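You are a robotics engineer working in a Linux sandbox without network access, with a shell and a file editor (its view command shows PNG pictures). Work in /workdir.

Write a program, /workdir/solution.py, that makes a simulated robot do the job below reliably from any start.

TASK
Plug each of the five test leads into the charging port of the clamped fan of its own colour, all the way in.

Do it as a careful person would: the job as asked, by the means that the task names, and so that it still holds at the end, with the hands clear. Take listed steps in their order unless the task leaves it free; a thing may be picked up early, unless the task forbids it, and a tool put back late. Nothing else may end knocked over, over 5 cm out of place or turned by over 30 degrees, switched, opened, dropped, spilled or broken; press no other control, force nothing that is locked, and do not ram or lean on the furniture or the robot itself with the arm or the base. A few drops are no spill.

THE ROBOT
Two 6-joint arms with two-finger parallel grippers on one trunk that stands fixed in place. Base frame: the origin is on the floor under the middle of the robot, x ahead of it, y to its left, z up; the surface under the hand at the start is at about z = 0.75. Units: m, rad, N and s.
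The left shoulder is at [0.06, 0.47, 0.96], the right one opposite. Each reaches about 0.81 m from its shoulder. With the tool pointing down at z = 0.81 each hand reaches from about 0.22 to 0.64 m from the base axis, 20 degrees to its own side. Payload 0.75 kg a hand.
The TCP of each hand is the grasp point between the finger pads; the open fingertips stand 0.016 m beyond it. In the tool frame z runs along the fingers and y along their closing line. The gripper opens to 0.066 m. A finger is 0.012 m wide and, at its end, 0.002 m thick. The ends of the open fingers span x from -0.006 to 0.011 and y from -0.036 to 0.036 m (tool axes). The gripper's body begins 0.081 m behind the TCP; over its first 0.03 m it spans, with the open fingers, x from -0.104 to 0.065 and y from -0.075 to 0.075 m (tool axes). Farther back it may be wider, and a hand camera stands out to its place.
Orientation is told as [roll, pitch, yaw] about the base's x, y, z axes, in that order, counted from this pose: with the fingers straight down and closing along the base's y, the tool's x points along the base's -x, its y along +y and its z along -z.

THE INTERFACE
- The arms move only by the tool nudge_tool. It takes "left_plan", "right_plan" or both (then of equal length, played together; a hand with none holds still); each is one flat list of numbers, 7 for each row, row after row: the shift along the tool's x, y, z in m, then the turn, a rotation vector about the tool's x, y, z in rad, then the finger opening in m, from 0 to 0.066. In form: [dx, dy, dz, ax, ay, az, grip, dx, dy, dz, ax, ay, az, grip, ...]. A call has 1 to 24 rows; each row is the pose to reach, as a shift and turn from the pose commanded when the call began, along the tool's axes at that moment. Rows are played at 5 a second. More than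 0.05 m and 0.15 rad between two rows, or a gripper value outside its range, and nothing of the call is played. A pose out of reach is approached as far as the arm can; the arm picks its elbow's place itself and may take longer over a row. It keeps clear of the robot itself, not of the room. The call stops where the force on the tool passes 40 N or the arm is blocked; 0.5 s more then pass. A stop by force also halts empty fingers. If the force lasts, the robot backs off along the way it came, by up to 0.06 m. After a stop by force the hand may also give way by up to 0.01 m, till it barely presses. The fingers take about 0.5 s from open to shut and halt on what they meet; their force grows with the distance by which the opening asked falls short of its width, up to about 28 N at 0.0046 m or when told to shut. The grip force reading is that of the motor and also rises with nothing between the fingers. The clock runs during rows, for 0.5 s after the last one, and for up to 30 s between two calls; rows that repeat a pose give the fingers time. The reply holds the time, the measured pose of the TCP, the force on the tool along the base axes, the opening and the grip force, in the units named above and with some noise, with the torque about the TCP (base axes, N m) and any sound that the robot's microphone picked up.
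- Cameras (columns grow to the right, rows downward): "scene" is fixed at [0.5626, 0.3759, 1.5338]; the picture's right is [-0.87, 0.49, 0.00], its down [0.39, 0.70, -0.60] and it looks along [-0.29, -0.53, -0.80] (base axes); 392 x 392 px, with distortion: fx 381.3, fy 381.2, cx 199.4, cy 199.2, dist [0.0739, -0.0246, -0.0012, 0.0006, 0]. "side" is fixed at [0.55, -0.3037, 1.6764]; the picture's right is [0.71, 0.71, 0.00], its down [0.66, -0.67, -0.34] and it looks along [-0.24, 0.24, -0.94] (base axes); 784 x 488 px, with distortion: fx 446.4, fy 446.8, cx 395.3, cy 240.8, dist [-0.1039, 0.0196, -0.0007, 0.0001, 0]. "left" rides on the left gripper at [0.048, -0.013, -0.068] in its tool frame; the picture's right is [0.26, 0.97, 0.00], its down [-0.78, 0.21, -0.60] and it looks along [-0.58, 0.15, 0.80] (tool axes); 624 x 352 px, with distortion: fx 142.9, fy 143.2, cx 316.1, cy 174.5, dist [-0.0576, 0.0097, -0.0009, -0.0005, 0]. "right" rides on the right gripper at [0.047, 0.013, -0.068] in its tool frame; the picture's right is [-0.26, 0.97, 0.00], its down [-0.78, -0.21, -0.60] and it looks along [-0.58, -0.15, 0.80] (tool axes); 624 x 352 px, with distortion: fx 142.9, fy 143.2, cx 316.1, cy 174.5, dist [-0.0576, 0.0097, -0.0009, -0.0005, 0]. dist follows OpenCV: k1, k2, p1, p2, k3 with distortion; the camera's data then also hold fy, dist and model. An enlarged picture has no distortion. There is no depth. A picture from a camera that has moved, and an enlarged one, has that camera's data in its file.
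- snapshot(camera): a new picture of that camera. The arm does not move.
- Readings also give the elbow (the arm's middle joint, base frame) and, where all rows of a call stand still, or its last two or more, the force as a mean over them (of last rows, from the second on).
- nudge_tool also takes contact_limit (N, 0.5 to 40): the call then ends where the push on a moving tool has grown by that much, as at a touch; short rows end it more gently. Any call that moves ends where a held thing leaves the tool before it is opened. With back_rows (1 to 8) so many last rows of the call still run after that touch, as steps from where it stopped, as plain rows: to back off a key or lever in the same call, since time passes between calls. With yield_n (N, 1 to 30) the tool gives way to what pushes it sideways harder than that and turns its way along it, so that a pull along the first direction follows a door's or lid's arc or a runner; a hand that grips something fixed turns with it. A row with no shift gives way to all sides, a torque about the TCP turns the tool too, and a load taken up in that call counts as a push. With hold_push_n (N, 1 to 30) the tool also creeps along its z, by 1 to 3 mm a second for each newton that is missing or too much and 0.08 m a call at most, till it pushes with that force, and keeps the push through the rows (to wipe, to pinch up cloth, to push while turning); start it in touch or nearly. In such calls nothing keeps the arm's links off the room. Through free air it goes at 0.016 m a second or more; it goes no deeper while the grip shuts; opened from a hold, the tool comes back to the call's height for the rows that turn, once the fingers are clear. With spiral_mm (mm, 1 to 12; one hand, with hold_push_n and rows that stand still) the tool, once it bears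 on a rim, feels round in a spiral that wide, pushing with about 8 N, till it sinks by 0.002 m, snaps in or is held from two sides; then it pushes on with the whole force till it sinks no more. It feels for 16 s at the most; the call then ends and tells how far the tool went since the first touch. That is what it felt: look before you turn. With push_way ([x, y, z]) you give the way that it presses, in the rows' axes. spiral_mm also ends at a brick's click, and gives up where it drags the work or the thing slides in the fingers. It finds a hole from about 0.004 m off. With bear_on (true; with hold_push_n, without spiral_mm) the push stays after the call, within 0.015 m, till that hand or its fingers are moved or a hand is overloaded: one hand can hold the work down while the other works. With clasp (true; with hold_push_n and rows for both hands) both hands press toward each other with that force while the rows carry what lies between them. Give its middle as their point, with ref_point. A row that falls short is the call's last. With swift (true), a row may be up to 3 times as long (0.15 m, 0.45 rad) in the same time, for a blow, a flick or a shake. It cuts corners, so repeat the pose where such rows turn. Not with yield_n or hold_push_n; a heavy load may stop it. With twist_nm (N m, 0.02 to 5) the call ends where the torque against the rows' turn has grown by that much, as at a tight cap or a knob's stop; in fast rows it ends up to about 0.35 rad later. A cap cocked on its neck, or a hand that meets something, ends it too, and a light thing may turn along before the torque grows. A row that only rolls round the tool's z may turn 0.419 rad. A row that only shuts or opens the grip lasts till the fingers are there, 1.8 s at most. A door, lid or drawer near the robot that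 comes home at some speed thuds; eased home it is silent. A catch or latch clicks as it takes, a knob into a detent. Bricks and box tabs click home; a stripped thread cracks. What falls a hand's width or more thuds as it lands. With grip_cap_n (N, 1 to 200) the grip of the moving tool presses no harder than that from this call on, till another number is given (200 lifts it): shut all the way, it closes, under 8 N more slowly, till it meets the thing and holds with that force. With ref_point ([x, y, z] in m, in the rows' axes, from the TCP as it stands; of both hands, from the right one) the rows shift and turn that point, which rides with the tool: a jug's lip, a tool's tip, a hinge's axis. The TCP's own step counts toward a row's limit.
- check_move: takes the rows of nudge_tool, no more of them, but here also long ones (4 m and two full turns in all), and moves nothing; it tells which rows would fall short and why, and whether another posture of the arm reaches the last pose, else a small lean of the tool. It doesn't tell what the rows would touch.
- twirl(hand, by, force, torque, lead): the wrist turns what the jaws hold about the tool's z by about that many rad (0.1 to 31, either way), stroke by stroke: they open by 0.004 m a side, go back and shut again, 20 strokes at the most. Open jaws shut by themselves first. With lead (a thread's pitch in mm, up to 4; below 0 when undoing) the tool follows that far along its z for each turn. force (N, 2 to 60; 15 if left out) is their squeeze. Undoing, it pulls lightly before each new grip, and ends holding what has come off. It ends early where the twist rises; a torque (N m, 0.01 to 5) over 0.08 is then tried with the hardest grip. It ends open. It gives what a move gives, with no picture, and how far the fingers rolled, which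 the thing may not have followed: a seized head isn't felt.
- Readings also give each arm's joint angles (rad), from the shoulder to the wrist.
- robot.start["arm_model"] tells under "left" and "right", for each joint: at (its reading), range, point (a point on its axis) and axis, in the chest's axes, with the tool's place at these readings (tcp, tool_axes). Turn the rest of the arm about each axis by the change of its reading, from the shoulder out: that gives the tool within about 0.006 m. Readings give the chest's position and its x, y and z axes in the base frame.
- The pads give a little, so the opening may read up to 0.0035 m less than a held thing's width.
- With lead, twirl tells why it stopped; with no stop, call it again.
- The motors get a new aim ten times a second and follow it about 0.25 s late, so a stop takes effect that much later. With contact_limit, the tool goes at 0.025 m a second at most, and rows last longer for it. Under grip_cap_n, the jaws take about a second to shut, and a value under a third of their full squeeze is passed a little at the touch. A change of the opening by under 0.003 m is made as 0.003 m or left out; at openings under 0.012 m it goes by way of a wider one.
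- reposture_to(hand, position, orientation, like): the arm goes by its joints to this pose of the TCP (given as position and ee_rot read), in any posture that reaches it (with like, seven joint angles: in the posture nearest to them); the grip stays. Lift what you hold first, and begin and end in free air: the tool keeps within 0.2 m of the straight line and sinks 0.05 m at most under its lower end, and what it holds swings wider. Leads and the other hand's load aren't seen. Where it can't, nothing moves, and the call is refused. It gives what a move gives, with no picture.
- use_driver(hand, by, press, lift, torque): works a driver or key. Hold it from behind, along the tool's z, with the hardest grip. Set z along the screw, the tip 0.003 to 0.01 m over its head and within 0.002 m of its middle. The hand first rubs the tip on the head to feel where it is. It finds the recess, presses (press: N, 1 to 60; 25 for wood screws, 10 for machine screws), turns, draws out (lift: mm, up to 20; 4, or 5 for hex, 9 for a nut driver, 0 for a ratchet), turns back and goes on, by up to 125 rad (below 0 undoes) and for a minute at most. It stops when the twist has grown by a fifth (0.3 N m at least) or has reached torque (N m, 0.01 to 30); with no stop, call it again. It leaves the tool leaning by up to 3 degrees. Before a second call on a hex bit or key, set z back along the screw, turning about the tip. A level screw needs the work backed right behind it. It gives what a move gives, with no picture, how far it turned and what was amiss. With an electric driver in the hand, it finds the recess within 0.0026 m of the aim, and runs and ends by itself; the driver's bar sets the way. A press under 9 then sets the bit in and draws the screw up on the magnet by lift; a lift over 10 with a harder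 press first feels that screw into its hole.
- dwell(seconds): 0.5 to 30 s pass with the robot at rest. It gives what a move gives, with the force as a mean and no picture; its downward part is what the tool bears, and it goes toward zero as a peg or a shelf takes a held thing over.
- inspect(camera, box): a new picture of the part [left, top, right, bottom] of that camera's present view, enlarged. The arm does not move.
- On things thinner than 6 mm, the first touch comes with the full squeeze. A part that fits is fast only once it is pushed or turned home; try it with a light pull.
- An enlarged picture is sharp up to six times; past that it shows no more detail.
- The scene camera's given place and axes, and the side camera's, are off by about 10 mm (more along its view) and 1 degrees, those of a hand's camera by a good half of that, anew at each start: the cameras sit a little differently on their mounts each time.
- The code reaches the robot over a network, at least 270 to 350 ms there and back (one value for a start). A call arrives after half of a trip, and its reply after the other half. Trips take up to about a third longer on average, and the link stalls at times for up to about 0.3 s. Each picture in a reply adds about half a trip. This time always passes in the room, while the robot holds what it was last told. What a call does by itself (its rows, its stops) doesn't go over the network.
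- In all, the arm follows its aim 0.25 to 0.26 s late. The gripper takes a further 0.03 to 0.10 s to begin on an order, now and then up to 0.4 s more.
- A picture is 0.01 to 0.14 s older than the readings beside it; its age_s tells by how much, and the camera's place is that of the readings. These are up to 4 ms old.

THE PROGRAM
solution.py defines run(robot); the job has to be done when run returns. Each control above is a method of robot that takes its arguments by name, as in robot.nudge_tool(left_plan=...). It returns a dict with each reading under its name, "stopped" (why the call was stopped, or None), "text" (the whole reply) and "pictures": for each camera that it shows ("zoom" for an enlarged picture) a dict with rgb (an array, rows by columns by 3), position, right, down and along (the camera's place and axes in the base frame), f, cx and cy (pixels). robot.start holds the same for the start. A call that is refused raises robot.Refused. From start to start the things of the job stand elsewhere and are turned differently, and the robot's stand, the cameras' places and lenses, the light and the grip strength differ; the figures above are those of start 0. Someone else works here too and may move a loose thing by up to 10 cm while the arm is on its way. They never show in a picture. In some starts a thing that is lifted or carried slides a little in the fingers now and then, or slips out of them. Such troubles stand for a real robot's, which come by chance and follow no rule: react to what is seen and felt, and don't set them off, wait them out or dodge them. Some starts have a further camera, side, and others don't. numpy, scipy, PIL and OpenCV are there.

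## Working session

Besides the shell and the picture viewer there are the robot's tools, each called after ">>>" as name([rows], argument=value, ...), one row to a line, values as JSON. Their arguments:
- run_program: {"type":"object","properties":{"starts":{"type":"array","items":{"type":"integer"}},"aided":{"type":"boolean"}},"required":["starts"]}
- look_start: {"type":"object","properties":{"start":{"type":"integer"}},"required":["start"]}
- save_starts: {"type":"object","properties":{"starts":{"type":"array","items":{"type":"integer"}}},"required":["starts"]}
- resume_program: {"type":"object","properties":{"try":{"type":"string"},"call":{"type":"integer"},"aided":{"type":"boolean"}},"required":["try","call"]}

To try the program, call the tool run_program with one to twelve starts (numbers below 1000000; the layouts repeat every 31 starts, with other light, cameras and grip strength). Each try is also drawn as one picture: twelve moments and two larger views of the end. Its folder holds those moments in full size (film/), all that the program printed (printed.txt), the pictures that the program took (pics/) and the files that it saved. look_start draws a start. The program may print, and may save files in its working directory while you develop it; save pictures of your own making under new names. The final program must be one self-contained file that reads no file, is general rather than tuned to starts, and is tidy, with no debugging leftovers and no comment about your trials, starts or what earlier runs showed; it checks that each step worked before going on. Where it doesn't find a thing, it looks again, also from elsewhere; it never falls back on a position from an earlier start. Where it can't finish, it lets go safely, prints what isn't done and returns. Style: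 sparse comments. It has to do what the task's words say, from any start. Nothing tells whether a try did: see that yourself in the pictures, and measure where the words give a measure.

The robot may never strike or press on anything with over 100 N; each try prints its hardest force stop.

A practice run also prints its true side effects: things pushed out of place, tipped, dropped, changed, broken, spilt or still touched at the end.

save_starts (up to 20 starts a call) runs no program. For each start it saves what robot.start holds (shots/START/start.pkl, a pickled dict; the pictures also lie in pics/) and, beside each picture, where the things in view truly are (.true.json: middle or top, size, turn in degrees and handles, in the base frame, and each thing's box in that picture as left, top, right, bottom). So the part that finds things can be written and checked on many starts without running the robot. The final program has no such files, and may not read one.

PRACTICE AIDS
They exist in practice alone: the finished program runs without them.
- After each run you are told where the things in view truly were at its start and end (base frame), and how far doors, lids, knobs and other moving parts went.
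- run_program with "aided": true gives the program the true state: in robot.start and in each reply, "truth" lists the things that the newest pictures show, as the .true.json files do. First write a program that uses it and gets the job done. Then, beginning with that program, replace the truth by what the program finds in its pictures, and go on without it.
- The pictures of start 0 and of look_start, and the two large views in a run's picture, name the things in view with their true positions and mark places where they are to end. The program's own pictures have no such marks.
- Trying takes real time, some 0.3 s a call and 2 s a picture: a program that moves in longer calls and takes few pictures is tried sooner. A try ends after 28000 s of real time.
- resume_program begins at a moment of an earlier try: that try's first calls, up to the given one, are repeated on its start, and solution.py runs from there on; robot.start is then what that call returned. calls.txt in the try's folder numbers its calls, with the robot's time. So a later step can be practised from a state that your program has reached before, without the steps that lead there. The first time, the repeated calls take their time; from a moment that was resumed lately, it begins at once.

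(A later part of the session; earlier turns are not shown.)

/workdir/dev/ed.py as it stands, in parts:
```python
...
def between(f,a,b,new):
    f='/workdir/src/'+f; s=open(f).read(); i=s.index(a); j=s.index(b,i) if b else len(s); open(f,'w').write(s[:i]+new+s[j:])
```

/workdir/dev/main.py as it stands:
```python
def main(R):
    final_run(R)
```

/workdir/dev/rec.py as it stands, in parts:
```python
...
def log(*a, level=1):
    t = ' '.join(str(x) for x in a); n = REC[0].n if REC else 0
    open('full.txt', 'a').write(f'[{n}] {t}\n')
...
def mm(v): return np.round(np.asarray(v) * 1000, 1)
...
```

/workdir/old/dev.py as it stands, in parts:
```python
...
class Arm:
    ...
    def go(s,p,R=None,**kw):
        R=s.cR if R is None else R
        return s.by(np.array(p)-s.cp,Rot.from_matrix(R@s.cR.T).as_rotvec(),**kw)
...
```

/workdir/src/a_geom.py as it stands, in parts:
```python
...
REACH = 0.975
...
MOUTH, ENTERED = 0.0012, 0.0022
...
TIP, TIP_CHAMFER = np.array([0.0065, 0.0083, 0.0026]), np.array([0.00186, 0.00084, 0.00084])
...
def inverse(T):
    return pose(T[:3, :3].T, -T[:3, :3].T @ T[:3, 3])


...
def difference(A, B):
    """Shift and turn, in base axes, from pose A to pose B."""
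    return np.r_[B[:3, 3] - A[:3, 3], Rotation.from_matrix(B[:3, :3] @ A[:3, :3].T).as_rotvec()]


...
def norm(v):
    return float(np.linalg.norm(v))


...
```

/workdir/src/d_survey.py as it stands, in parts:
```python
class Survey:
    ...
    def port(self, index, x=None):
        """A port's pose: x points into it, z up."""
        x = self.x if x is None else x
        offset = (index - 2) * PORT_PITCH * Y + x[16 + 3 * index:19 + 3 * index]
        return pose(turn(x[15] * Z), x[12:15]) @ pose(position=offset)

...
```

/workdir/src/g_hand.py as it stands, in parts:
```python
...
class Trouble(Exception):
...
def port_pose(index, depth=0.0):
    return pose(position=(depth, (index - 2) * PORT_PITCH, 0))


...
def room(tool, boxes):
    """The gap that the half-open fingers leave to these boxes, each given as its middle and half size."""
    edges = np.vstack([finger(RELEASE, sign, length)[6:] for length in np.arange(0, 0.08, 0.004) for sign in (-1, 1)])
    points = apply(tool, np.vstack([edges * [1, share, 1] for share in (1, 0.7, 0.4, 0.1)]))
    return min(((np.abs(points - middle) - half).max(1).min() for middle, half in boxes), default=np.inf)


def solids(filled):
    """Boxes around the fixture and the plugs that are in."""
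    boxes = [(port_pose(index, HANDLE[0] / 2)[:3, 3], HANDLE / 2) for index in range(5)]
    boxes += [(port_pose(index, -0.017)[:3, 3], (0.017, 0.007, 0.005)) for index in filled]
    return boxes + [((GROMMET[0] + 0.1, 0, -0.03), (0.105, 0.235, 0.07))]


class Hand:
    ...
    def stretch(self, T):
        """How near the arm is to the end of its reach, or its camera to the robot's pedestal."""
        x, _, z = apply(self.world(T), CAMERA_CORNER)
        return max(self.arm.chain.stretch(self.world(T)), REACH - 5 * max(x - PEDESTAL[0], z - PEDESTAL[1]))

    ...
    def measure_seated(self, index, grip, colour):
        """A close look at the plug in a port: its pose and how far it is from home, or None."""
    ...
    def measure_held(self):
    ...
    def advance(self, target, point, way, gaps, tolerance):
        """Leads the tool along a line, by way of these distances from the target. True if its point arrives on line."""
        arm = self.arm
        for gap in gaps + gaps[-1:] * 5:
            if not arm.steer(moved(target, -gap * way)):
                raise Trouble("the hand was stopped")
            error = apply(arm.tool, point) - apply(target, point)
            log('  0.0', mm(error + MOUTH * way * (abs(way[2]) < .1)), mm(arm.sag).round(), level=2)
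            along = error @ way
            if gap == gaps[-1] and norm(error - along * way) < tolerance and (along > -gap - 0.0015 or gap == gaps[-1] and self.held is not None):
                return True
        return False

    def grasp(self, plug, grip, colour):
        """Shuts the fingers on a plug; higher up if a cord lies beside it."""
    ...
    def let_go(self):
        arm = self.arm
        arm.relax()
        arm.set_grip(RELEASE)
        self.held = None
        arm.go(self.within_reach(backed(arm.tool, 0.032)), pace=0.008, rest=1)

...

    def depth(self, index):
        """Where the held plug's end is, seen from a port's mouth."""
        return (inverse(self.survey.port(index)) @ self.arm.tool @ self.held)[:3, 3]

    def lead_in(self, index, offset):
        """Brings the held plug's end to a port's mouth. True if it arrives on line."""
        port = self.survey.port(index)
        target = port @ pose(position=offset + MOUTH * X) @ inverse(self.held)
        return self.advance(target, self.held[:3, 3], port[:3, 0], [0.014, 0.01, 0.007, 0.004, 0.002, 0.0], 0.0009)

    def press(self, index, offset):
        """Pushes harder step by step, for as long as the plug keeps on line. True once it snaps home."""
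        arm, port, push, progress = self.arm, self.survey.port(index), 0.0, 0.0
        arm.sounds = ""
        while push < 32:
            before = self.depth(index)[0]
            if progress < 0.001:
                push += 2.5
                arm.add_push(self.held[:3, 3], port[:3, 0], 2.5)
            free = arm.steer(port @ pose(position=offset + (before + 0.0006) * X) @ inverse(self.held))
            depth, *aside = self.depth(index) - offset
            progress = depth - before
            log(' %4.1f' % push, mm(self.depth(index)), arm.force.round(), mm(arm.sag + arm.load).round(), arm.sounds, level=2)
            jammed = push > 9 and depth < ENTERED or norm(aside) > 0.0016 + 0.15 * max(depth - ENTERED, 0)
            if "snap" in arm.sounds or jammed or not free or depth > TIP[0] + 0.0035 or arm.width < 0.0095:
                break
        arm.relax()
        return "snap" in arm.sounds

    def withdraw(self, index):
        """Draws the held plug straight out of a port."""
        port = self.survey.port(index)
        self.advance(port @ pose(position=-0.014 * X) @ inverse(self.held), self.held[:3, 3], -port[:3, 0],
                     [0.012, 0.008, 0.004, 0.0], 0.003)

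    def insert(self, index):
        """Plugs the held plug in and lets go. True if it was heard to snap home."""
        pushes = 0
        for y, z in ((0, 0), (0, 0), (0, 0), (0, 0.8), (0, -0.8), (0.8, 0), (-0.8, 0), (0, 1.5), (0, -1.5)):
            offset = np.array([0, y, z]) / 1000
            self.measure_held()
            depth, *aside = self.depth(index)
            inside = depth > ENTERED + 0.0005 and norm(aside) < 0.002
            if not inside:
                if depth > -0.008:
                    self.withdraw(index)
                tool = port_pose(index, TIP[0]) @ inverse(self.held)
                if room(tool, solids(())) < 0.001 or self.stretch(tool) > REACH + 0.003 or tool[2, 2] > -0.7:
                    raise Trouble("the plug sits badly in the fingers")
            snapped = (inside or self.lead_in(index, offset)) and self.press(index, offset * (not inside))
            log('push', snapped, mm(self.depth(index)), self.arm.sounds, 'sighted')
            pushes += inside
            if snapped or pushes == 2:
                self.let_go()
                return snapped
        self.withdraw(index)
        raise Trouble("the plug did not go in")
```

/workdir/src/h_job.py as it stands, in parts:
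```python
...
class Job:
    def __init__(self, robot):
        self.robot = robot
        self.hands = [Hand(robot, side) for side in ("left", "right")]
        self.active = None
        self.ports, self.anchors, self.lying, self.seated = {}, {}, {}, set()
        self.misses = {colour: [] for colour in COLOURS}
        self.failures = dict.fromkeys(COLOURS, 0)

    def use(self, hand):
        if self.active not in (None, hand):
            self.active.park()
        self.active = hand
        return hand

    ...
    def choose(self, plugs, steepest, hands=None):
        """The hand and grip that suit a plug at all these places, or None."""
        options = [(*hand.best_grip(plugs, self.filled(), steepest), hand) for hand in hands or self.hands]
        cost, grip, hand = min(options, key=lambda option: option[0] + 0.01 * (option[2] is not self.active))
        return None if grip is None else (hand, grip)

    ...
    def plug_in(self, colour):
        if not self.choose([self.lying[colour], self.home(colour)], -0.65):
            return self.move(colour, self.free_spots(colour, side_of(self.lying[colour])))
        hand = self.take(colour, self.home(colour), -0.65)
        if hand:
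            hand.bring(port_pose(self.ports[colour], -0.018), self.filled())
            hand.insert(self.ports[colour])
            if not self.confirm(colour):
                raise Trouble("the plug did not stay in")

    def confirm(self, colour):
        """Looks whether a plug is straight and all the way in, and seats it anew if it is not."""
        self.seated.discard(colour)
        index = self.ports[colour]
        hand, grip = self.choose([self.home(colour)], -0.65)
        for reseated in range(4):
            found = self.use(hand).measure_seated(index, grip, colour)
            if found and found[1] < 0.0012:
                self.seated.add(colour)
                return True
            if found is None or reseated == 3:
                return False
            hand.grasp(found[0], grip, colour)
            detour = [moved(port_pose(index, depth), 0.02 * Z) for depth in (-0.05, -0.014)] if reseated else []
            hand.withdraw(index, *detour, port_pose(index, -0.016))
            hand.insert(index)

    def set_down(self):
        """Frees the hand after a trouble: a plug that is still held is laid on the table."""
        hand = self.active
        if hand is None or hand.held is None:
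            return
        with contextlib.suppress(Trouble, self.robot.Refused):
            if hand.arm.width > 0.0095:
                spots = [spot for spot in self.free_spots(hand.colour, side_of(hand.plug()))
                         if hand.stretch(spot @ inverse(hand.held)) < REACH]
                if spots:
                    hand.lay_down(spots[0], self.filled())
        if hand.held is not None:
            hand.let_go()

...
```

```bash
cd /workdir && python3 - <<'E'
from dev.ed import *
sub('g_hand.py',"and (along > -gap - 0.0015 or gap == gaps[-1] and self.held is not None):","and along > -gap - 0.0018:")
between('g_hand.py',"    def depth(","    def lead_in(",'''    def from_port(self, index):
        """The shift and turn of the held plug's end from a port's mouth."""
        return difference(np.eye(4), inverse(self.survey.port(index)) @ self.arm.tool @ self.held)

''')
sub('g_hand.py',"before = self.depth(index)[0]","before = self.from_port(index)[0]")
sub('g_hand.py',"depth, *aside = self.depth(index) - offset","depth, *aside = self.from_port(index)[:3] - offset")
sub('g_hand.py',"log(' %4.1f' % push, mm(self.depth(index))","log(' %4.1f' % push, mm(self.from_port(index)[:3])")
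between('g_hand.py',"    def insert(",None,'''    def insert(self, index):
        """Plugs the held plug in and lets go. True if it was heard to snap home."""
        pushes_inside = 0
        for y, z in ((0, 0), (0, 0), (0, 0), (0, 0.8), (0, -0.8), (0.8, 0), (-0.8, 0), (0, 1.5), (0, -1.5)):
            error = self.from_port(index)
            if error[0] > ENTERED + 0.0008 and norm(error[1:3]) < 0.002 and norm(error[3:]) < 0.1:
                pushes_inside += 1
                snapped = self.press(index, error[:3] * [0, 0.5, 0.5])
            else:
                if error[0] > -0.008:
                    self.withdraw(index)
                self.measure_held()
                tool, offset = port_pose(index, TIP[0]) @ inverse(self.held), np.array([0, y, z]) / 1000
                if room(tool, solids(())) < 0.001 or self.stretch(tool) > REACH + 0.003 or tool[2, 2] > -0.7:
                    raise Trouble("the plug sits badly in the fingers")
                snapped = self.lead_in(index, offset) and self.press(index, offset)
            log('push', snapped, mm(self.from_port(index)[:3]), self.arm.sounds, 'sighted')
            if snapped or pushes_inside == 2:
                self.let_go()
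                return snapped
        self.withdraw(index)
        raise Trouble("the plug did not go in")
''')
sub('h_job.py',"self.ports, self.anchors, self.lying, self.seated = {}, {}, {}, set()","self.ports, self.anchors, self.lying = {}, {}, {}\n        self.latched, self.seated = set(), set()")
sub('h_job.py',"            hand.insert(self.ports[colour])\n","            self.insert(hand, colour)\n")
between('h_job.py',"    def confirm(","    def set_down(",'''    def insert(self, hand, colour):
        self.latched.discard(colour)
        if hand.insert(self.ports[colour]):
            self.latched.add(colour)

    def confirm(self, colour):
        """Looks whether a plug is straight and all the way in; grips and pushes it anew if not, or if it never snapped."""
        self.seated.discard(colour)
        index, home = self.ports[colour], [self.home(colour)]
        for regrips in range(4):
            others = [hand for hand in self.hands if hand is not self.active]
            hand, grip = regrips > 0 and self.choose(home, -0.65, others) or self.choose(home, -0.65)
            found = self.use(hand).measure_seated(index, grip, colour)
            if found is None:
                break
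            plug, shortfall = found
            if shortfall < 0.002 and colour in self.latched or shortfall < 0.001 and regrips > 1:
                self.latched.add(colour)
                self.seated.add(colour)
                return True
            if regrips < 3:
                hand.grasp(plug, grip, colour)
                self.insert(hand, colour)
        self.latched.discard(colour)
        return False

''')
E
./build.sh dev/main.py; python3 -m dev.t_scan 2>&1 | head -3; cat dev/t_scan.py dev/t_col.py dev/t_close.py
```

```text
from dev.common import *
import collections
res=collections.defaultdict(list)
for c in shots(allruns(*sys.argv[1:]),['scan']):
    if not c['truth']: continue
    P={col:true_plug(c,col) for col in COLOURS}
    seated=[col for col,p in P.items() if p is not None and p[2,3]>-.03]
    if None in [None if p is None else 1 for p in P.values()]: continue
    filled=[round(P[col][1,3]/.08)+2 for col in seated]
    t=TableMap(c['view'],c['camera'],c['mount'],filled); wait=[k for k in COLOURS if k not in seated]
    F=list(t.plugs(wait))
    for col in wait:
        m=apply(P[col],PLUG_MIDDLE); ij=(np.searchsorted(t.xs,m[0]),np.searchsorted(t.ys,m[1])); vis=t.seen[ij[0]-7:ij[0]+8,ij[1]-4:ij[1]+5].mean()
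        good=max([f[0] for f in F if f[1]==col and norm((apply(f[2],PLUG_MIDDLE)-m)[:2])<.014],default=0)
        bad=max([(f[0],tuple(mm(apply(f[2],PLUG_MIDDLE)[:2]))) for f in F if f[1]==col and norm((apply(f[2],PLUG_MIDDLE)-m)[:2])>=.014],default=(0,0))
        res[col].append((good,bad[0],vis,c['run'],c['i'],bad[1],[k for k in COLOURS if bad[1] and norm(mm(apply(P[k],PLUG_MIDDLE)[:2])-bad[1])<15]))
for col,R in res.items():
    g=np.array([r[0] for r in R if r[2]>.8]); b=np.array([r[1] for r in R])
    print(col,len(g),'good',np.percentile(g,[0,5,25,50]).round(2),'bad',np.percentile(b,[50,75,95,100]).round(2))
    for r in sorted(R,key=lambda r:-r[1])[:4]: print('    bad',np.round(r[:3],2),r[3:5],np.array(r[5]),r[6])
    for r in sorted([r for r in R if r[2]>.8],key=lambda r:r[0])[:2]: print('    low',np.round(r[:3],2),r[3:5])
from dev.common import *
rows=[]
for c in shots(allruns(*sys.argv[1:]),['scan','measure_lying']):
    v=c['view']; t=TableMap(v,c['camera'],c['mount']); tab=np.median(v.rgb.reshape(-1,3),0)
    for col in COLOURS:
        P=true_plug(c,col)
        if P is None or P[2,3]>-.055: continue
        m=apply(P,PLUG_MIDDLE); ij=(np.searchsorted(t.xs,m[0]),np.searchsorted(t.ys,m[1]))
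        uv=v.project(apply(inverse(c['camera'])@P,grid(span(.006,.002),span(.002,.001),[.004])+PLUG_MIDDLE))
        if not v.holds(uv,3).all() or (c['tag']=='scan' and not t.seen[ij]) or (c['tag']!='scan' and col!=c['colour']): continue
        rgb=np.median(v.sample(uv[None])[0],0); rows.append((col,c['run'],c['side'],c['tag'],*rgb,*tones(rgb,tab[1]),*tones(tab,128)))
pickle.dump(rows,open('v/col.pkl','wb'))
im=np.full((600,1200,3),255,np.uint8); C=dict(pink=(200,100,255),yellow=(0,200,230),blue=(255,100,0),white=(160,160,160),black=(0,0,0))
for k,(a,b,sx,sy) in enumerate(((7,8,500,350),(7,9,500,200))):
    o=np.array([330+600*k,230 if k==0 else 300]); cv2.line(im,(600*k,o[1]),(600*k+600,o[1]),(220,220,220)); cv2.line(im,(o[0],0),(o[0],600),(220,220,220))
    for col,(lo,hi) in COLOURS.items(): cv2.rectangle(im,(int(o[0]+max(lo[0],-.64)*sx),int(o[1]-lo[b-7]*sy)),(int(o[0]+min(hi[0],.53)*sx),int(o[1]-hi[b-7]*sy)),C[col])
    for r in rows:
        cv2.circle(im,(int(o[0]+r[a]*sx),int(o[1]-r[b]*sy)),3,C[r[0]],-1 if max(r[4:7])<250 else 1)
        cv2.circle(im,(int(o[0]+r[10]*sx),int(o[1]-(r[11] if k==0 else 0)*sy)),2,(0,180,0),-1)
cv2.imwrite('v/a.png',im)
for r in rows:
    if r[0]=='pink' and r[7]<.16: print(r[:4],np.round(r[4:],2))
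from dev.common import *
def shares(view,T):
    uv=view.project(apply(T,plug_parts()[0])); mask=np.zeros(view.rgb.shape[:2],np.uint8)
    cv2.fillConvexPoly(mask,np.round(uv[hull(uv)]).astype(np.int32),1)
    for s in finger_shapes(view,view.mount): cv2.fillConvexPoly(mask,np.round(s).astype(np.int32),0)
    tone=tones(view.rgb[mask>0],np.median(view.rgb[...,1]))
    return [likeness(tone,c).mean() for c in COLOURS]
rows={}
for c in shots(allruns(*sys.argv[1:]),['measure_lying','measure_held','measure_seated']):
    v=c['view']; v.mount=c['mount']; col=c['colour']
    if col is None: continue
    if c['tag']=='measure_lying':
        if 'plug' not in c: continue
        T,sh=plug_on_table(v,c['camera'],c['mount'],c['plug'],col); T=inverse(c['camera'])@T
    elif c['tag']=='measure_held':
        T,sh=plug_in_hand(v,c['mount'],c['held'],col); T=inverse(c['mount'])@T
    else:
        if 'index' not in c: continue
        T=inverse(c['camera'])@port_pose(c['index'],TIP[0]); sh=1
    if sh>.5: rows.setdefault((c['tag'],col),[]).append(shares(v,T))
print(list(COLOURS))
for k in sorted(rows):
    a=np.array(rows[k]); print(k,len(a),'min',a.min(0).round(2),'max',a.max(0).round(2))
```

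>>> run_program(starts=[4,8,3], aided=true)

```text
start 4: the program ran to its end; ended at 523 s after 318 calls; force stops 0; side effects: none; picture: runs/030_start4/film.png
truly, at the start (base frame, m): black test lead middle [0.401, 0.178, 0.753]; black plug middle [0.397, 0.153, 0.754], turned -87.0 degrees; pink test lead middle [0.409, 0.112, 0.753]; pink plug middle [0.419, 0.093, 0.754], turned -94.0 degrees; white test lead middle [0.411, 0.025, 0.753]; white plug middle [0.43, 0.001, 0.754], turned -95.0 degrees; blue test lead middle [0.415, -0.077, 0.753]; blue plug middle [0.444, -0.113, 0.754], turned -95.0 degrees; yellow test lead middle [0.412, -0.147, 0.753]; yellow plug middle [0.434, -0.167, 0.754], turned -84.0 degrees
truly, at the end (base frame, m): black test lead middle [0.421, 0.134, 0.79]; black plug middle [0.441, 0.08, 0.817], turned -90.0 degrees; pink test lead middle [0.43, 0.153, 0.781]; pink plug middle [0.441, 0.16, 0.817], turned -90.0 degrees; white test lead middle [0.419, -0.026, 0.785]; white plug middle [0.441, -0.08, 0.817], turned -90.0 degrees; blue test lead middle [0.419, -0.105, 0.784]; blue plug middle [0.441, -0.16, 0.817], turned -90.0 degrees; yellow test lead middle [0.441, -0.059, 0.772]; yellow plug middle [0.441, 0.0, 0.817], turned -90.0 degrees
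All five leads are plugged in.

start 8: the program ran to its end; ended at 623 s after 369 calls; force stops 0; side effects: none; picture: runs/030_start8/film.png
truly, at the start (base frame, m): black test lead middle [0.352, 0.166, 0.753]; black plug middle [0.353, 0.131, 0.754], turned -89.0 degrees; pink test lead middle [0.347, 0.106, 0.753]; pink plug middle [0.323, 0.088, 0.754], turned -83.0 degrees; white test lead middle [0.348, 0.011, 0.753]; white plug middle [0.335, -0.017, 0.754], turned -82.0 degrees; blue test lead middle [0.346, -0.066, 0.753]; blue plug middle [0.322, -0.093, 0.754], turned -83.0 degrees; yellow test lead middle [0.354, -0.15, 0.753]; yellow plug middle [0.361, -0.179, 0.754], turned -88.0 degrees
truly, at the end (base frame, m): black test lead middle [0.371, 0.133, 0.788]; black plug middle [0.391, 0.08, 0.817], turned -90.0 degrees; pink test lead middle [0.383, 0.15, 0.783]; pink plug middle [0.391, 0.16, 0.817], turned -90.0 degrees; white test lead middle [0.371, -0.025, 0.789]; white plug middle [0.391, -0.08, 0.817], turned -90.0 degrees; blue test lead middle [0.371, -0.101, 0.791]; blue plug middle [0.391, -0.16, 0.817], turned -90.0 degrees; yellow test lead middle [0.389, -0.06, 0.774]; yellow plug middle [0.391, 0.0, 0.817], turned -90.0 degrees
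black lead: the plug was not found
All five leads are plugged in.

start 3: the program ran to its end; ended at 559 s after 361 calls; force stops 0; side effects: none; picture: runs/030_start3/film.png
truly, at the start (base frame, m): black test lead middle [0.413, 0.131, 0.753]; black plug middle [0.436, 0.109, 0.754], turned -90.0 degrees; pink test lead middle [0.41, 0.054, 0.753]; pink plug middle [0.427, 0.033, 0.754], turned -91.0 degrees; white test lead middle [0.397, -0.018, 0.753]; white plug middle [0.37, -0.034, 0.754], turned -88.0 degrees; blue test lead middle [0.4, -0.119, 0.753]; blue plug middle [0.391, -0.157, 0.754], turned -96.0 degrees; yellow test lead middle [0.402, -0.197, 0.753]; yellow plug middle [0.403, -0.225, 0.754], turned -87.0 degrees
truly, at the end (base frame, m): black test lead middle [0.419, 0.085, 0.786]; black plug middle [0.441, 0.03, 0.817], turned -90.0 degrees; pink test lead middle [0.43, 0.103, 0.78]; pink plug middle [0.441, 0.11, 0.817], turned -90.0 degrees; white test lead middle [0.421, -0.072, 0.789]; white plug middle [0.441, -0.13, 0.817], turned -90.0 degrees; blue test lead middle [0.421, -0.156, 0.79]; blue plug middle [0.441, -0.21, 0.817], turned -90.0 degrees; yellow test lead middle [0.44, -0.11, 0.774]; yellow plug middle [0.441, -0.05, 0.817], turned -90.0 degrees
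All five leads are plugged in.
```

```bash
cd /workdir && ./brief.sh 030; python3 -m dev.t_push 030
```

```text
== 030_start3
F[(1.0)] left 8/8 F[(1.0)] right 8/8 
62:yellow r0.35 mv L0.98 P(1,1,1 w11.2) H0.92 
84:blue r0.35 in L0.94 P(1,-0,1 w11.2) H0.9 H0.87 FAIL(1.6,-0.4,-0.5) H0.9 OK(7.9,-0.5,-0.4) Sbl0.92/0.6 
140:white r0.35 in L0.96 P(1,0,2 w11.4) H0.82 H0.84 FAIL(2.3,-0.5,-0.3) H0.87 OK(7.1,-0.4,1.1) Swh0.91/0.5 
197:pink l0.35 mv L0.94 P(-1,-0,1 w11.2) H0.85 
222:black l0.35 in L0.89 P(-0,0,1 w11.4) H0.9 H0.88 OK(8.1,0.6,-0.5) Sbl0.91/0.7 
262:pink l0.45 in L0.62 P(0,-0,2 w11.2) H0.85 H0.88 OK(7.8,0.3,0.3) Spi0.9/0.7 
301:yellow r0.35 in L0.94 P(-0,-1,0 w11.2) H0.85 H0.89 OK(7.3,-0.2,0.7) Sye0.91/0.5 Sbl0.92/0.5 Swh0.93/0.3 Sye0.92/0.4 Sbl0.8/0.8 Spi0.89/0.6
== 030_start4
F[(0.97)] left 8/8 F[(1.0)] right 7/7 
61:yellow r0.35 mv L0.96 P(0,0,2 w11.2) H0.95 
83:blue r0.55 in L0.97 P(-0,-0,0 w11.2) H0.92 H0.92 OK(7.2,0.1,-0.1) Sbl0.88/0.2 
120:white r0.35 in L0.98 P(-1,0,2 w11.2) H0.88 H0.85 OK(7.6,-0.4,-0.0) Swh0.92/0.5 
158:pink l0.35 mv L0.88 P(-0,-0,1 w11.2) H0.54 
181:black l0.35 in L0.92 P(0,-1,1 w11.2) H0.77 H0.71 OK(7.7,0.6,-0.0) Sbl0.87/0.6 
219:pink l0.45 in L0.83 P(-0,-0,2 w11.2) H0.83 H0.88 OK(6.8,0.2,0.2) Spi0.93/-0.1 
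259:yellow r0.45 in L0.91 P(0,0,1 w11.2) H0.83 H0.88 OK(8.1,0.0,-0.2) Sye0.95/0.8 Sbl0.86/0.3 Swh0.88/0.4 Sye0.91/0.8 Sbl0.88/0.6 Spi0.9/0.2
== 030_start8
F[(0.99)] left 8/8 F[(1.0)] right 7/7 Sbl0.43/-5.2 Sbl0.42/-5.1 
  79 TROUBLE black the plug was not found 
91:yellow r0.35 mv L0.93 P(-0,-1,1 w11.4) H0.92 
114:blue r0.35 in L0.97 P(2,-1,1 w11.2) H0.9 H0.92 OK(8.1,-0.7,0.1) Sbl0.88/0.6 
152:white r0.35 in L1.0 P(-1,1,0 w11.4) H0.88 H0.9 OK(8.0,-0.7,1.0) Swh0.85/0.8 
191:pink l0.35 mv L0.79 P(-0,-2,1 w11.4) H0.77 
214:black l0.35 in L0.49 P(0,-0,1 w11.2) H0.83 H0.86 FAIL(1.6,-0.3,-0.8) H0.88 OK(7.8,0.5,-0.4) Sbl0.67/0.5 
271:pink l0.35 in L0.89 P(-1,-1,0 w11.2) H0.75 H0.72 OK(6.8,0.2,0.3) Spi0.84/-0.1 
311:yellow r0.35 in L0.95 P(-0,0,1 w11.2) H0.91 H0.87 OK(8.4,-0.7,-0.2) Sye0.96/1.0 Sbl0.86/0.8 Swh0.9/1.0 Sye0.86/1.2 Sbl0.73/0.7 Spi0.86/0.1
303 blu r F 10 (0.6,-0.5) (0.6,-0.5) (-0.4,-0.5) | 0.1 0.9 1.3 1.7 1.8
303 blu r S 17 (-0.4,-0.1) (-0.1,-0.5) (0.0,-0.2) | 0.3 0.6 0.8 1.5 3.8 3.9 4.2 4.5 4.8 8.3
303 whi r F 10 (-0.1,-0.3) (-0.1,-0.3) (-0.1,-0.3) | -0.0 0.2 0.6 1.3 2.2
303 whi r S 16 (1.1,-0.3) (0.8,-0.2) (-0.5,-0.4) | -0.1 0.6 1.4 1.8 3.2 3.4 4.3 4.6 7.9
303 bla l S 15 (0.1,0.5) (-0.8,-0.3) (0.1,-0.4) | 0.4 1.0 2.4 2.7 3.2 4.6 4.8 8.5
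303 pin l S 15 (-0.7,-0.3) (-0.7,-0.3) (0.5,-0.3) | 0.2 0.8 1.6 2.0 2.6 4.0 4.3 4.6 8.2
303 yel r S 18 (1.4,0.1) (0.7,-0.2) (0.2,-0.1) | 0.3 1.1 1.6 2.0 2.5 3.4 3.6 3.9 4.4 7.8
304 blu r S 14 (0.9,0.1) (0.7,-0.0) (-0.5,-0.2) | -0.2 0.7 1.3 1.9 3.3 3.8 4.2 7.2
304 whi r S 15 (0.4,0.2) (0.7,-0.3) (0.4,-0.2) | 0.0 1.4 1.8 2.4 2.6 4.6 4.9 8.2
304 bla l S 14 (0.4,-0.3) (0.4,-0.3) (-0.3,-0.2) | 0.1 1.7 1.8 2.1 2.9 3.7 7.7
304 pin l S 16 (-1.1,-0.1) (-0.8,-0.1) (-0.6,0.0) | 0.1 0.6 1.1 1.5 3.2 3.8 7.0
304 yel r S 16 (1.7,0.1) (0.8,-0.1) (-0.1,-0.2) | 0.2 1.9 2.7 3.1 4.7 4.8 5.6 8.8
308 blu r S 15 (0.2,-0.4) (0.2,-0.4) (-0.6,-0.5) | -0.2 0.6 0.7 2.3 2.7 3.1 3.6 4.0 8.1
308 whi r S 16 (0.4,-0.4) (0.4,-0.4) (-0.1,-0.4) | 0.2 -0.1 0.3 2.2 2.7 2.9 3.6 3.9 4.4 8.2
308 bla l F 12 (-1.0,-0.7) (-0.5,-0.3) (0.3,-0.4) | -0.4 -0.4 2.0 2.2 2.1
308 bla l S 16 (-1.0,0.5) (-0.7,-0.3) (1.1,-0.2) | 0.3 1.1 1.9 2.6 3.4 4.1 4.6 7.7
308 pin l S 17 (-1.2,0.6) (-0.4,0.2) (-0.6,0.3) | 0.6 0.8 0.9 1.2 2.8 3.5 6.8
308 yel r S 16 (0.4,-0.6) (0.4,-0.6) (0.0,-0.6) | 0.6 2.3 2.6 2.9 3.3 3.9 4.4 5.6 8.8
```

```bash
cd /workdir; ls; wc -l src/*.py; cat build.sh
```

```text
__pycache__
brief.sh
build.sh
dev
embed.py
mont.py
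old
pics
runs
shots
show.py
solution.py
src
start0
v
  196 src/a_geom.py
  216 src/b_arm.py
   42 src/c_port.py
   75 src/d_survey.py
  150 src/e_plug.py
  136 src/f_find.py
  339 src/g_hand.py
  275 src/h_job.py
 1429 total
#!/bin/bash
# usage: build.sh [dev/exp.py]  -> solution.py
cd /workdir
if [ -z "$1" ]; then cat src/*.py > solution.py; else cat src/*.py dev/rec.py "$@" > solution.py; fi
python3 -m py_compile solution.py
```

```bash
cd /workdir; cat src/a_geom.py src/b_arm.py
```

```text
"""Plugs five coloured test leads into the charging ports of the clamped fans of the same colour."""
import contextlib
import copy
import itertools
import re

import cv2
import numpy as np
from scipy.optimize import linear_sum_assignment
from scipy.spatial.transform import Rotation

X, Y, Z = np.eye(3)
FINGERS_DOWN = np.diag([-1.0, 1.0, -1.0])
JOINTS = [0, 1, 3, 4, 5, 6]
STIFFNESS = np.array([75, 230, 170, 50, 120, 10.0])
PLAY = np.array([0.0043, 0.011, 0.006, 0.001, 0.0005, 0.003])
OPEN, RELEASE = 0.066, 0.028
REACH = 0.975
FINGERTIP = np.array([0.0025, 0, 0.016])
CAMERA_CORNER, PEDESTAL = (0.065, 0, -0.081), (0.182, 0.838)
TABLE, CLEAR_HEIGHT = 0.75, 0.88
PITCH = -0.35

# Sizes of the equipment.
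PORT_HALF, PORT_RIM = np.array([0.0048, 0.00185]), 0.00073
PORT_HEIGHT, PORT_PITCH = 0.0665, 0.08
MOUTH, ENTERED = 0.0012, 0.0022
HANDLE = np.array([0.1, 0.042, 0.032])
TIP, TIP_CHAMFER = np.array([0.0065, 0.0083, 0.0026]), np.array([0.00186, 0.00084, 0.00084])
BODY, BODY_ROUND = np.array([0.024, 0.0125, 0.0085]), 0.002
RELIEF = 0.007
PLUG_MIDDLE = -(TIP[0] + BODY[0] / 2) * X
LYING = BODY[2] / 2 - PORT_HEIGHT
GROMMET, CORD = np.array([0.05, 0.02, -0.0585]), 0.225
SPOT_X = -0.056

# Lowest and highest redness, blueness and brightness of each colour.
COLOURS = {"pink": [(0.11, -0.17, -0.7), (1.5, 0.17, 3)],
           "yellow": [(-0.07, -4, -0.6), (0.7, -0.28, 3)],
           "blue": [(-1.5, 0.11, -0.45), (-0.07, 1.5, 3)],
           "white": [(-0.1, -0.1, 0.2), (0.1, 0.1, 3)],
           "black": [(-0.11, -0.06, -1.8), (0.1, 0.16, 0.0)]}


# ---------------------------------------------------------------- geometry

def turn(vector):
    return cv2.Rodrigues(np.asarray(vector, float))[0]


def pose(rotation=np.eye(3), position=(0, 0, 0)):
    T = np.eye(4)
    T[:3, :3], T[:3, 3] = rotation, position
    return T


def twist(v):
    return pose(turn(v[3:6]), v[:3])


def inverse(T):
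    return pose(T[:3, :3].T, -T[:3, :3].T @ T[:3, 3])


def apply(T, points):
    return np.asarray(points, float) @ T[:3, :3].T + T[:3, 3]


def difference(A, B):
    """Shift and turn, in base axes, from pose A to pose B."""
    return np.r_[B[:3, 3] - A[:3, 3], Rotation.from_matrix(B[:3, :3] @ A[:3, :3].T).as_rotvec()]


def moved(T, step):
    return pose(turn(step[3:6]) @ T[:3, :3] if len(step) > 3 else T[:3, :3], T[:3, 3] + step[:3])


def heading(T):
    return np.arctan2(T[1, 0], T[0, 0])


def norm(v):
    return float(np.linalg.norm(v))


def attitude(pitch, yaw=0.0):
    return turn(yaw * Z) @ turn(pitch * Y) @ FINGERS_DOWN


def grid(*axes):
    return np.array(list(itertools.product(*axes)))


def span(reach, step):
    return np.arange(-round(reach / step), round(reach / step) + 1) * step


def fit(residuals, x, mean, sigma, rounds=5, soft=2.0):
    """Robust Gauss-Newton fit with a Gaussian prior. Returns the estimate and its covariance."""
    x, sigma = np.array(x, float), np.asarray(sigma, float)
    for _ in range(rounds):
        r = residuals(x)
        J = np.array([residuals(x + 1e-3 * step) - r for step in np.diag(sigma)]).T * 1e3
        weights = 1 / (1 + (r / soft) ** 2)
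        information = J.T @ (weights[:, None] * J) + np.eye(len(x))
        x -= sigma * np.linalg.solve(information, J.T @ (weights * r) + (x - mean) / sigma)
    return x, np.linalg.inv(information) * np.outer(sigma, sigma)


class View:
    """A picture, its lens, and the camera's pose as the motors read it."""

    def __init__(self, picture):
        self.rgb = np.asarray(picture["rgb"], np.float32)
        self.f = np.array([picture["f"], picture.get("fy", picture["f"])], float)
        self.c = np.array([picture["cx"], picture["cy"]], float)
        self.dist = picture.get("dist")
        axes = np.array([picture["right"], picture["down"], picture["along"]], float).T
        self.read = pose(Rotation.from_matrix(axes).as_matrix(), picture["position"])
        self.size = np.array(self.rgb.shape[1::-1])

    def project(self, points):
        """Pixels of points given in the camera's frame."""
        xy = points[..., :2] / np.maximum(points[..., 2:], 1e-4)
        if self.dist is not None:
            k1, k2, p1, p2 = self.dist[:4]
            x, y = xy[..., 0], xy[..., 1]
            r2 = np.minimum(x * x + y * y, 9.0)
            k = 1 + k1 * r2 + k2 * r2 * r2
            xy = np.stack([x * k + 2 * p1 * x * y + p2 * (r2 + 2 * x * x),
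                           y * k + p1 * (r2 + 2 * y * y) + 2 * p2 * x * y], -1)
        return xy * self.f + self.c

    def at(self, joints, width):
        """This lens with the arm in another posture."""
        view = copy.copy(self)
        view.joints, view.width = joints, width
        return view

    def holds(self, uv, margin=0):
        return np.all((uv >= margin) & (uv <= self.size - 1 - margin), -1)

    def sample(self, uv, image=None):
        uv = np.asarray(uv, np.float32)
        return cv2.remap(self.rgb if image is None else image, uv[..., 0], uv[..., 1], cv2.INTER_LINEAR,
                         borderMode=cv2.BORDER_REPLICATE)


def hull(uv):
    return cv2.convexHull(uv.astype(np.float32), returnPoints=False).ravel()


def depth_in(polygon, uv):
    """How far each pixel lies inside a convex polygon; negative outside."""
    edges = np.roll(polygon, -1, 0) - polygon
    normals = np.stack([-edges[:, 1], edges[:, 0]], 1) / (np.linalg.norm(edges, axis=1)[:, None] + 1e-9)
    normals *= np.sign(((polygon.mean(0) - polygon) * normals).sum(1))[:, None]
    return (uv @ normals.T - (polygon * normals).sum(1)).min(-1)


def outline(view, corners, spacing):
    """Points along the silhouette of a convex solid: mixing weights of its corners, and outward normals."""
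    uv = view.project(corners)
    ring = hull(uv)
    ends = np.roll(ring, -1)
    lengths = np.linalg.norm(uv[ends] - uv[ring], axis=1)
    stations = np.r_[0, np.cumsum(lengths)]
    along = np.arange(spacing / 2, stations[-1], spacing)
    edge = np.searchsorted(stations, along) - 1
    share = (along - stations[edge]) / lengths[edge]
    a, b = ring[edge], ends[edge]
    share = share / corners[b, 2] / (share / corners[b, 2] + (1 - share) / corners[a, 2])
    weights = np.zeros((len(along), len(corners)))
    weights[np.arange(len(along)), a] = 1 - share
    weights[np.arange(len(along)), b] = share
    tangents = (uv[b] - uv[a]) / lengths[edge, None]
    normals = np.stack([tangents[:, 1], -tangents[:, 0]], 1)
    normals *= np.sign(((uv[a] - uv[ring].mean(0)) * normals).sum(1))[:, None]
    return weights, normals


def profiles(view, image, uv, normals, reach, width=2):
    """Image values along each normal at half-pixel steps, averaged a little along the edge."""
    offsets = np.arange(-reach, reach + 0.01, 0.5)
    line = uv[:, None] + offsets[:, None] * normals[:, None]
    tangents = normals[:, None, ::-1] * [1, -1]
    return offsets, np.mean([view.sample(line + t * tangents, image) for t in range(-width, width + 1)], 0)


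def peaks(offsets, strength):
    """Sub-sample place and height of the highest value in each row."""
    rows = np.arange(len(strength))
    best = np.clip(strength.argmax(1), 1, len(offsets) - 2)
    left, mid, right = (strength[rows, best + k] for k in (-1, 0, 1))
    shift = np.clip(0.5 * (left - right) / np.minimum(left - 2 * mid + right, -1e-9), -1, 1)
    return offsets[best] + shift * (offsets[1] - offsets[0]), mid


# ---------------------------------------------------------------- arms

class Chain:
    """Kinematics of one arm."""

    def __init__(self, start, side):
        model = start["arm_model"][side]
        chest = np.array(start["chest position"], float)
        self.rest = np.array(model["at"])[JOINTS]
        self.points = np.array(model["point"])[JOINTS] + chest
        self.axes = np.array([axis / norm(axis) for axis in np.array(model["axis"])[JOINTS]])
        self.home = pose(Rotation.from_matrix(np.transpose(model["tool_axes"])).as_matrix(), model["tcp"] + chest)

    def stretch(self, tool):
        """The wrist's distance from the shoulder at this pose, as a share of the arm's full length."""
        shoulder, elbow, wrist = self.points[[1, 2, 4]]
        return norm(apply(tool @ inverse(self.home), wrist) - shoulder) / (norm(elbow - shoulder) + norm(wrist - elbow))

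    def links(self, joints):
        frames = [np.eye(4)]
        for axis, point, angle in zip(self.axes, self.points, joints - self.rest):
            R = turn(axis * angle)
            frames.append(frames[-1] @ pose(R, point - R @ point))
        return frames

    def tool(self, joints):
        return self.links(joints)[-1] @ self.home

    def jacobian(self, joints, point=(0, 0, 0)):
        """Motion of a point of the tool, and the tool's turn, for each joint."""
        frames = self.links(joints)
        axes = np.array([T[:3, :3] @ axis for T, axis in zip(frames, self.axes)])
        pivots = np.array([apply(T, p) for T, p in zip(frames, self.points)])
        return np.vstack([np.cross(axes, apply(frames[-1] @ self.home, point) - pivots).T, axes.T])

    def solve(self, target, joints):
        joints = np.array(joints, float)
        for _ in range(40):
            error = difference(self.tool(joints), target)
            if np.abs(error).max() < 1e-6:
                break
            J = self.jacobian(joints)
            step = np.linalg.solve(J.T @ J + 1e-7 * np.eye(6), J.T @ error)
            joints += step * min(1, 0.3 / np.abs(step).max())
        return joints


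class Arm:
    """An arm and its camera. `read` and `aim` are as the motors have them; all other poses are calibrated."""

    def __init__(self, robot, side):
        self.robot, self.side = robot, side
        self.sign = 1 if side == "left" else -1
        self.chain = Chain(robot.start, side)
        self.offsets = np.zeros(6)
        self.take(robot.start)
        self.aim, self.grip = self.read, OPEN
        self.followed, self.sag, self.load = self.joints, np.zeros(6), np.zeros(6)
        self.sounds = ""
        self.lens = View(robot.start["pictures"][side])
        self.mount = inverse(self.read) @ self.lens.read
        self.mounts_read = [self.mount]

    def take(self, reply):
        side = self.side
        self.read = pose(Rotation.from_euler("xyz", reply[side + "_ee_rot"]).as_matrix() @ FINGERS_DOWN,
                         reply[side + "_position"])
        self.joints = self.chain.solve(self.read, np.array(reply[side + "_joint angles"])[JOINTS])
        self.width = reply[side + "_width"]
        self.force = np.array(reply[side + "_wrist_force"], float)

    @property
    def tool(self):
        return self.chain.tool(self.joints + self.offsets)

    def camera(self, view=None):
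        return self.chain.tool((self.joints if view is None else view.joints) + self.offsets) @ self.mount

    def joints_for(self, target):
        return self.chain.solve(target, self.joints + self.offsets) - self.offsets

    def rows(self, aims):
        steps = [difference(np.eye(4), inverse(self.aim) @ T) for T in aims]
        return {self.side + "_plan": [float(x) for step in steps for x in (*step, self.grip)]}

    def play(self, aims, trust=1.0):
        """Commands the poses in turn, passing over any that are out of reach. False if the arm was stopped.

        Also tracks where play alone would leave the joints, and by how much they sag from there."""
        while aims:
            lead = self.path(aims[:1], 0.04)[:-1]
            part = (lead + aims)[:24]
            reply = self.robot.nudge_tool(**self.rows(part))
            self.take(reply)
            self.sounds += "".join(line for line in reply["text"].splitlines() if line.startswith("heard"))
            short = re.search(r"out of reach.*?row (\d+)", reply["text"])
            if short or reply["stopped"]:
                self.aim, self.followed, self.load = self.read, self.joints, np.zeros(6)
            else:
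                for self.aim in part[-5:]:
                    commanded = self.chain.solve(self.aim, self.joints)
                    self.followed = np.clip(self.followed, commanded - PLAY, commanded + PLAY)
                self.sag += trust * (self.followed - self.joints - self.load - self.sag)
            if reply["stopped"]:
                return False
            aims = aims[max(1, (int(short[1]) if short else 24) - len(lead)):]
        return True

    def path(self, aims, pace):
        poses, last = [], self.aim
        for aim in aims:
            step = difference(last, aim)
            count = int(max(norm(step[:3]) / pace, norm(step[3:]) / min(0.12, 8 * pace))) + 1
            poses += [moved(last, step * k / count) for k in range(1, count + 1)]
            last = aim
        return poses

    def go(self, *targets, pace=0.035, rest=0):
        poses = self.path([self.chain.tool(self.joints_for(T)) for T in targets], pace)
        return self.play(poses + poses[-1:] * rest)

    def steer(self, target):
        """One short, exact step."""
        goal = self.joints_for(target)
        aim = self.chain.tool(goal + self.sag + self.load + PLAY * np.clip((goal - self.joints) / 0.001, -1, 1))
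        poses = self.path([aim], 0.004)
        return self.play(poses + poses[-1:], 0.5)

    def add_push(self, point, way, newtons):
        """Makes the next steps push with a point of the tool, without bending the soft joints aside.

        Once the first joint is near its limit, further force goes straight away from the shoulder."""
        if abs(self.sag[0] + self.load[0]) > 0.098:
            way = (apply(self.tool, point) - self.chain.points[1]) * [1, 1, 0]
        self.load += self.chain.jacobian(self.joints + self.offsets, point)[:3].T @ way / norm(way) * newtons / STIFFNESS

    def relax(self):
        self.load = np.zeros(6)
        self.play(self.path([self.chain.tool(self.joints + self.sag)], 0.008), 0.0)

        self.grip = opening
        if not self.play([self.aim] * 2, 0.0):
            self.play([self.aim] * 2, 0.0)

    def look(self, at=None, zoom=6.0):
        """A picture; enlarged around the point `at` if one is given."""
        if at is None:
            reply = self.robot.snapshot(camera=self.side)
        else:
            half = self.lens.size / zoom / 2
            middle = np.clip(self.lens.project(apply(inverse(self.camera()), at)), half, self.lens.size - half)
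            corner = np.round(middle - half)
            box = np.r_[corner, np.minimum(corner + np.round(2 * half), self.lens.size)]
            reply = self.robot.inspect(camera=self.side, box=[int(edge) for edge in box])
        view = View(next(iter(reply["pictures"].values())))
        self.mounts_read.append(inverse(self.read) @ view.read)
        mount = np.median(self.mounts_read, 0)
        mount[:3, :3] = Rotation.from_matrix(mount[:3, :3]).as_matrix()
        view.joints = self.chain.solve(view.read @ inverse(mount), self.joints)
        view.width = self.width
        return view


# ---------------------------------------------------------------- fingers

def finger(width, sign, length=0.03):
    """Corners of the end of a finger, in the tool's frame."""
    tip = np.array([[0.005, 0, 0], [-0.005, 0, 0], [0.005, 0.0016, 0], [-0.005, 0.0016, 0]])
    taper = np.array([[0.194, 0.096, -1], [-0.351, 0.096, -1], [0.194, 0.45, -1], [-0.351, 0.45, -1]])
    return (np.vstack([tip, tip + length * taper]) + FINGERTIP + [0, width / 2, 0]) * [1, sign, 1]


def finger_edges(view, mount, spacing):
    """Points of the fingertips' silhouettes in the tool's frame, and their normals in the picture."""
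    points, normals = [], []
    for sign in (-1, 1):
        corners = finger(view.width, sign)
        weights, outward = outline(view, apply(inverse(mount), corners), spacing)
        near_tip = (weights @ corners)[:, 2] > FINGERTIP[2] - 0.022
        points.append((weights @ corners)[near_tip])
        normals.append(outward[near_tip])
    return np.vstack(points), np.vstack(normals)


def fit_mount(views, nominal):
    """The camera's true place on the hand, from the fingers' outlines, and the share of them that fits."""
    images = [np.sqrt(view.rgb[..., 1]) for view in views]
    shifts = grid(span(0.01, 0.001), span(0.01, 0.001), span(0.021, 0.003))
    scores = np.zeros(len(shifts))
    for view, image in zip(views, images):
        points, normals = finger_edges(view, nominal, 10)
        uv = view.project(apply(inverse(nominal), points) - shifts[:, None])
        blurred = cv2.GaussianBlur(image, (0, 0), 2.5)
        step = view.sample(uv + 5 * normals, blurred) - view.sample(uv - 5 * normals, blurred)
        scores += (np.maximum(np.clip(step, 0, 1.5), np.clip(-step, 0, 1.0)) * view.holds(uv, 5)).sum(1)
    x = np.r_[shifts[scores.argmax()], 0, 0, 0]
    for reach in (10, 5, 3):
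        edges = []
        for view, image in zip(views, images):
            points, normals = finger_edges(view, nominal @ twist(x), 4)
            uv = view.project(apply(inverse(nominal @ twist(x)), points))
            offsets, values = profiles(view, cv2.GaussianBlur(image, (0, 0), 0.8), uv, normals, reach)
            slope = np.gradient(values, axis=1)
            found = uv + peaks(offsets, np.maximum(slope, -0.6 * slope))[0][:, None] * normals
            seen = view.holds(uv, reach)
            edges.append((view, points[seen], normals[seen], found[seen]))

        def residuals(x):
            T = inverse(nominal @ twist(x))
            return np.concatenate([((v.project(apply(T, p)) - uv) * n).sum(1) for v, p, n, uv in edges])

        x, _ = fit(residuals, x, 0, [0.004, 0.004, 0.008, 0.007, 0.007, 0.007], soft=reach / 4)
    return nominal @ twist(x), np.mean(np.abs(residuals(x)) < 1)
```

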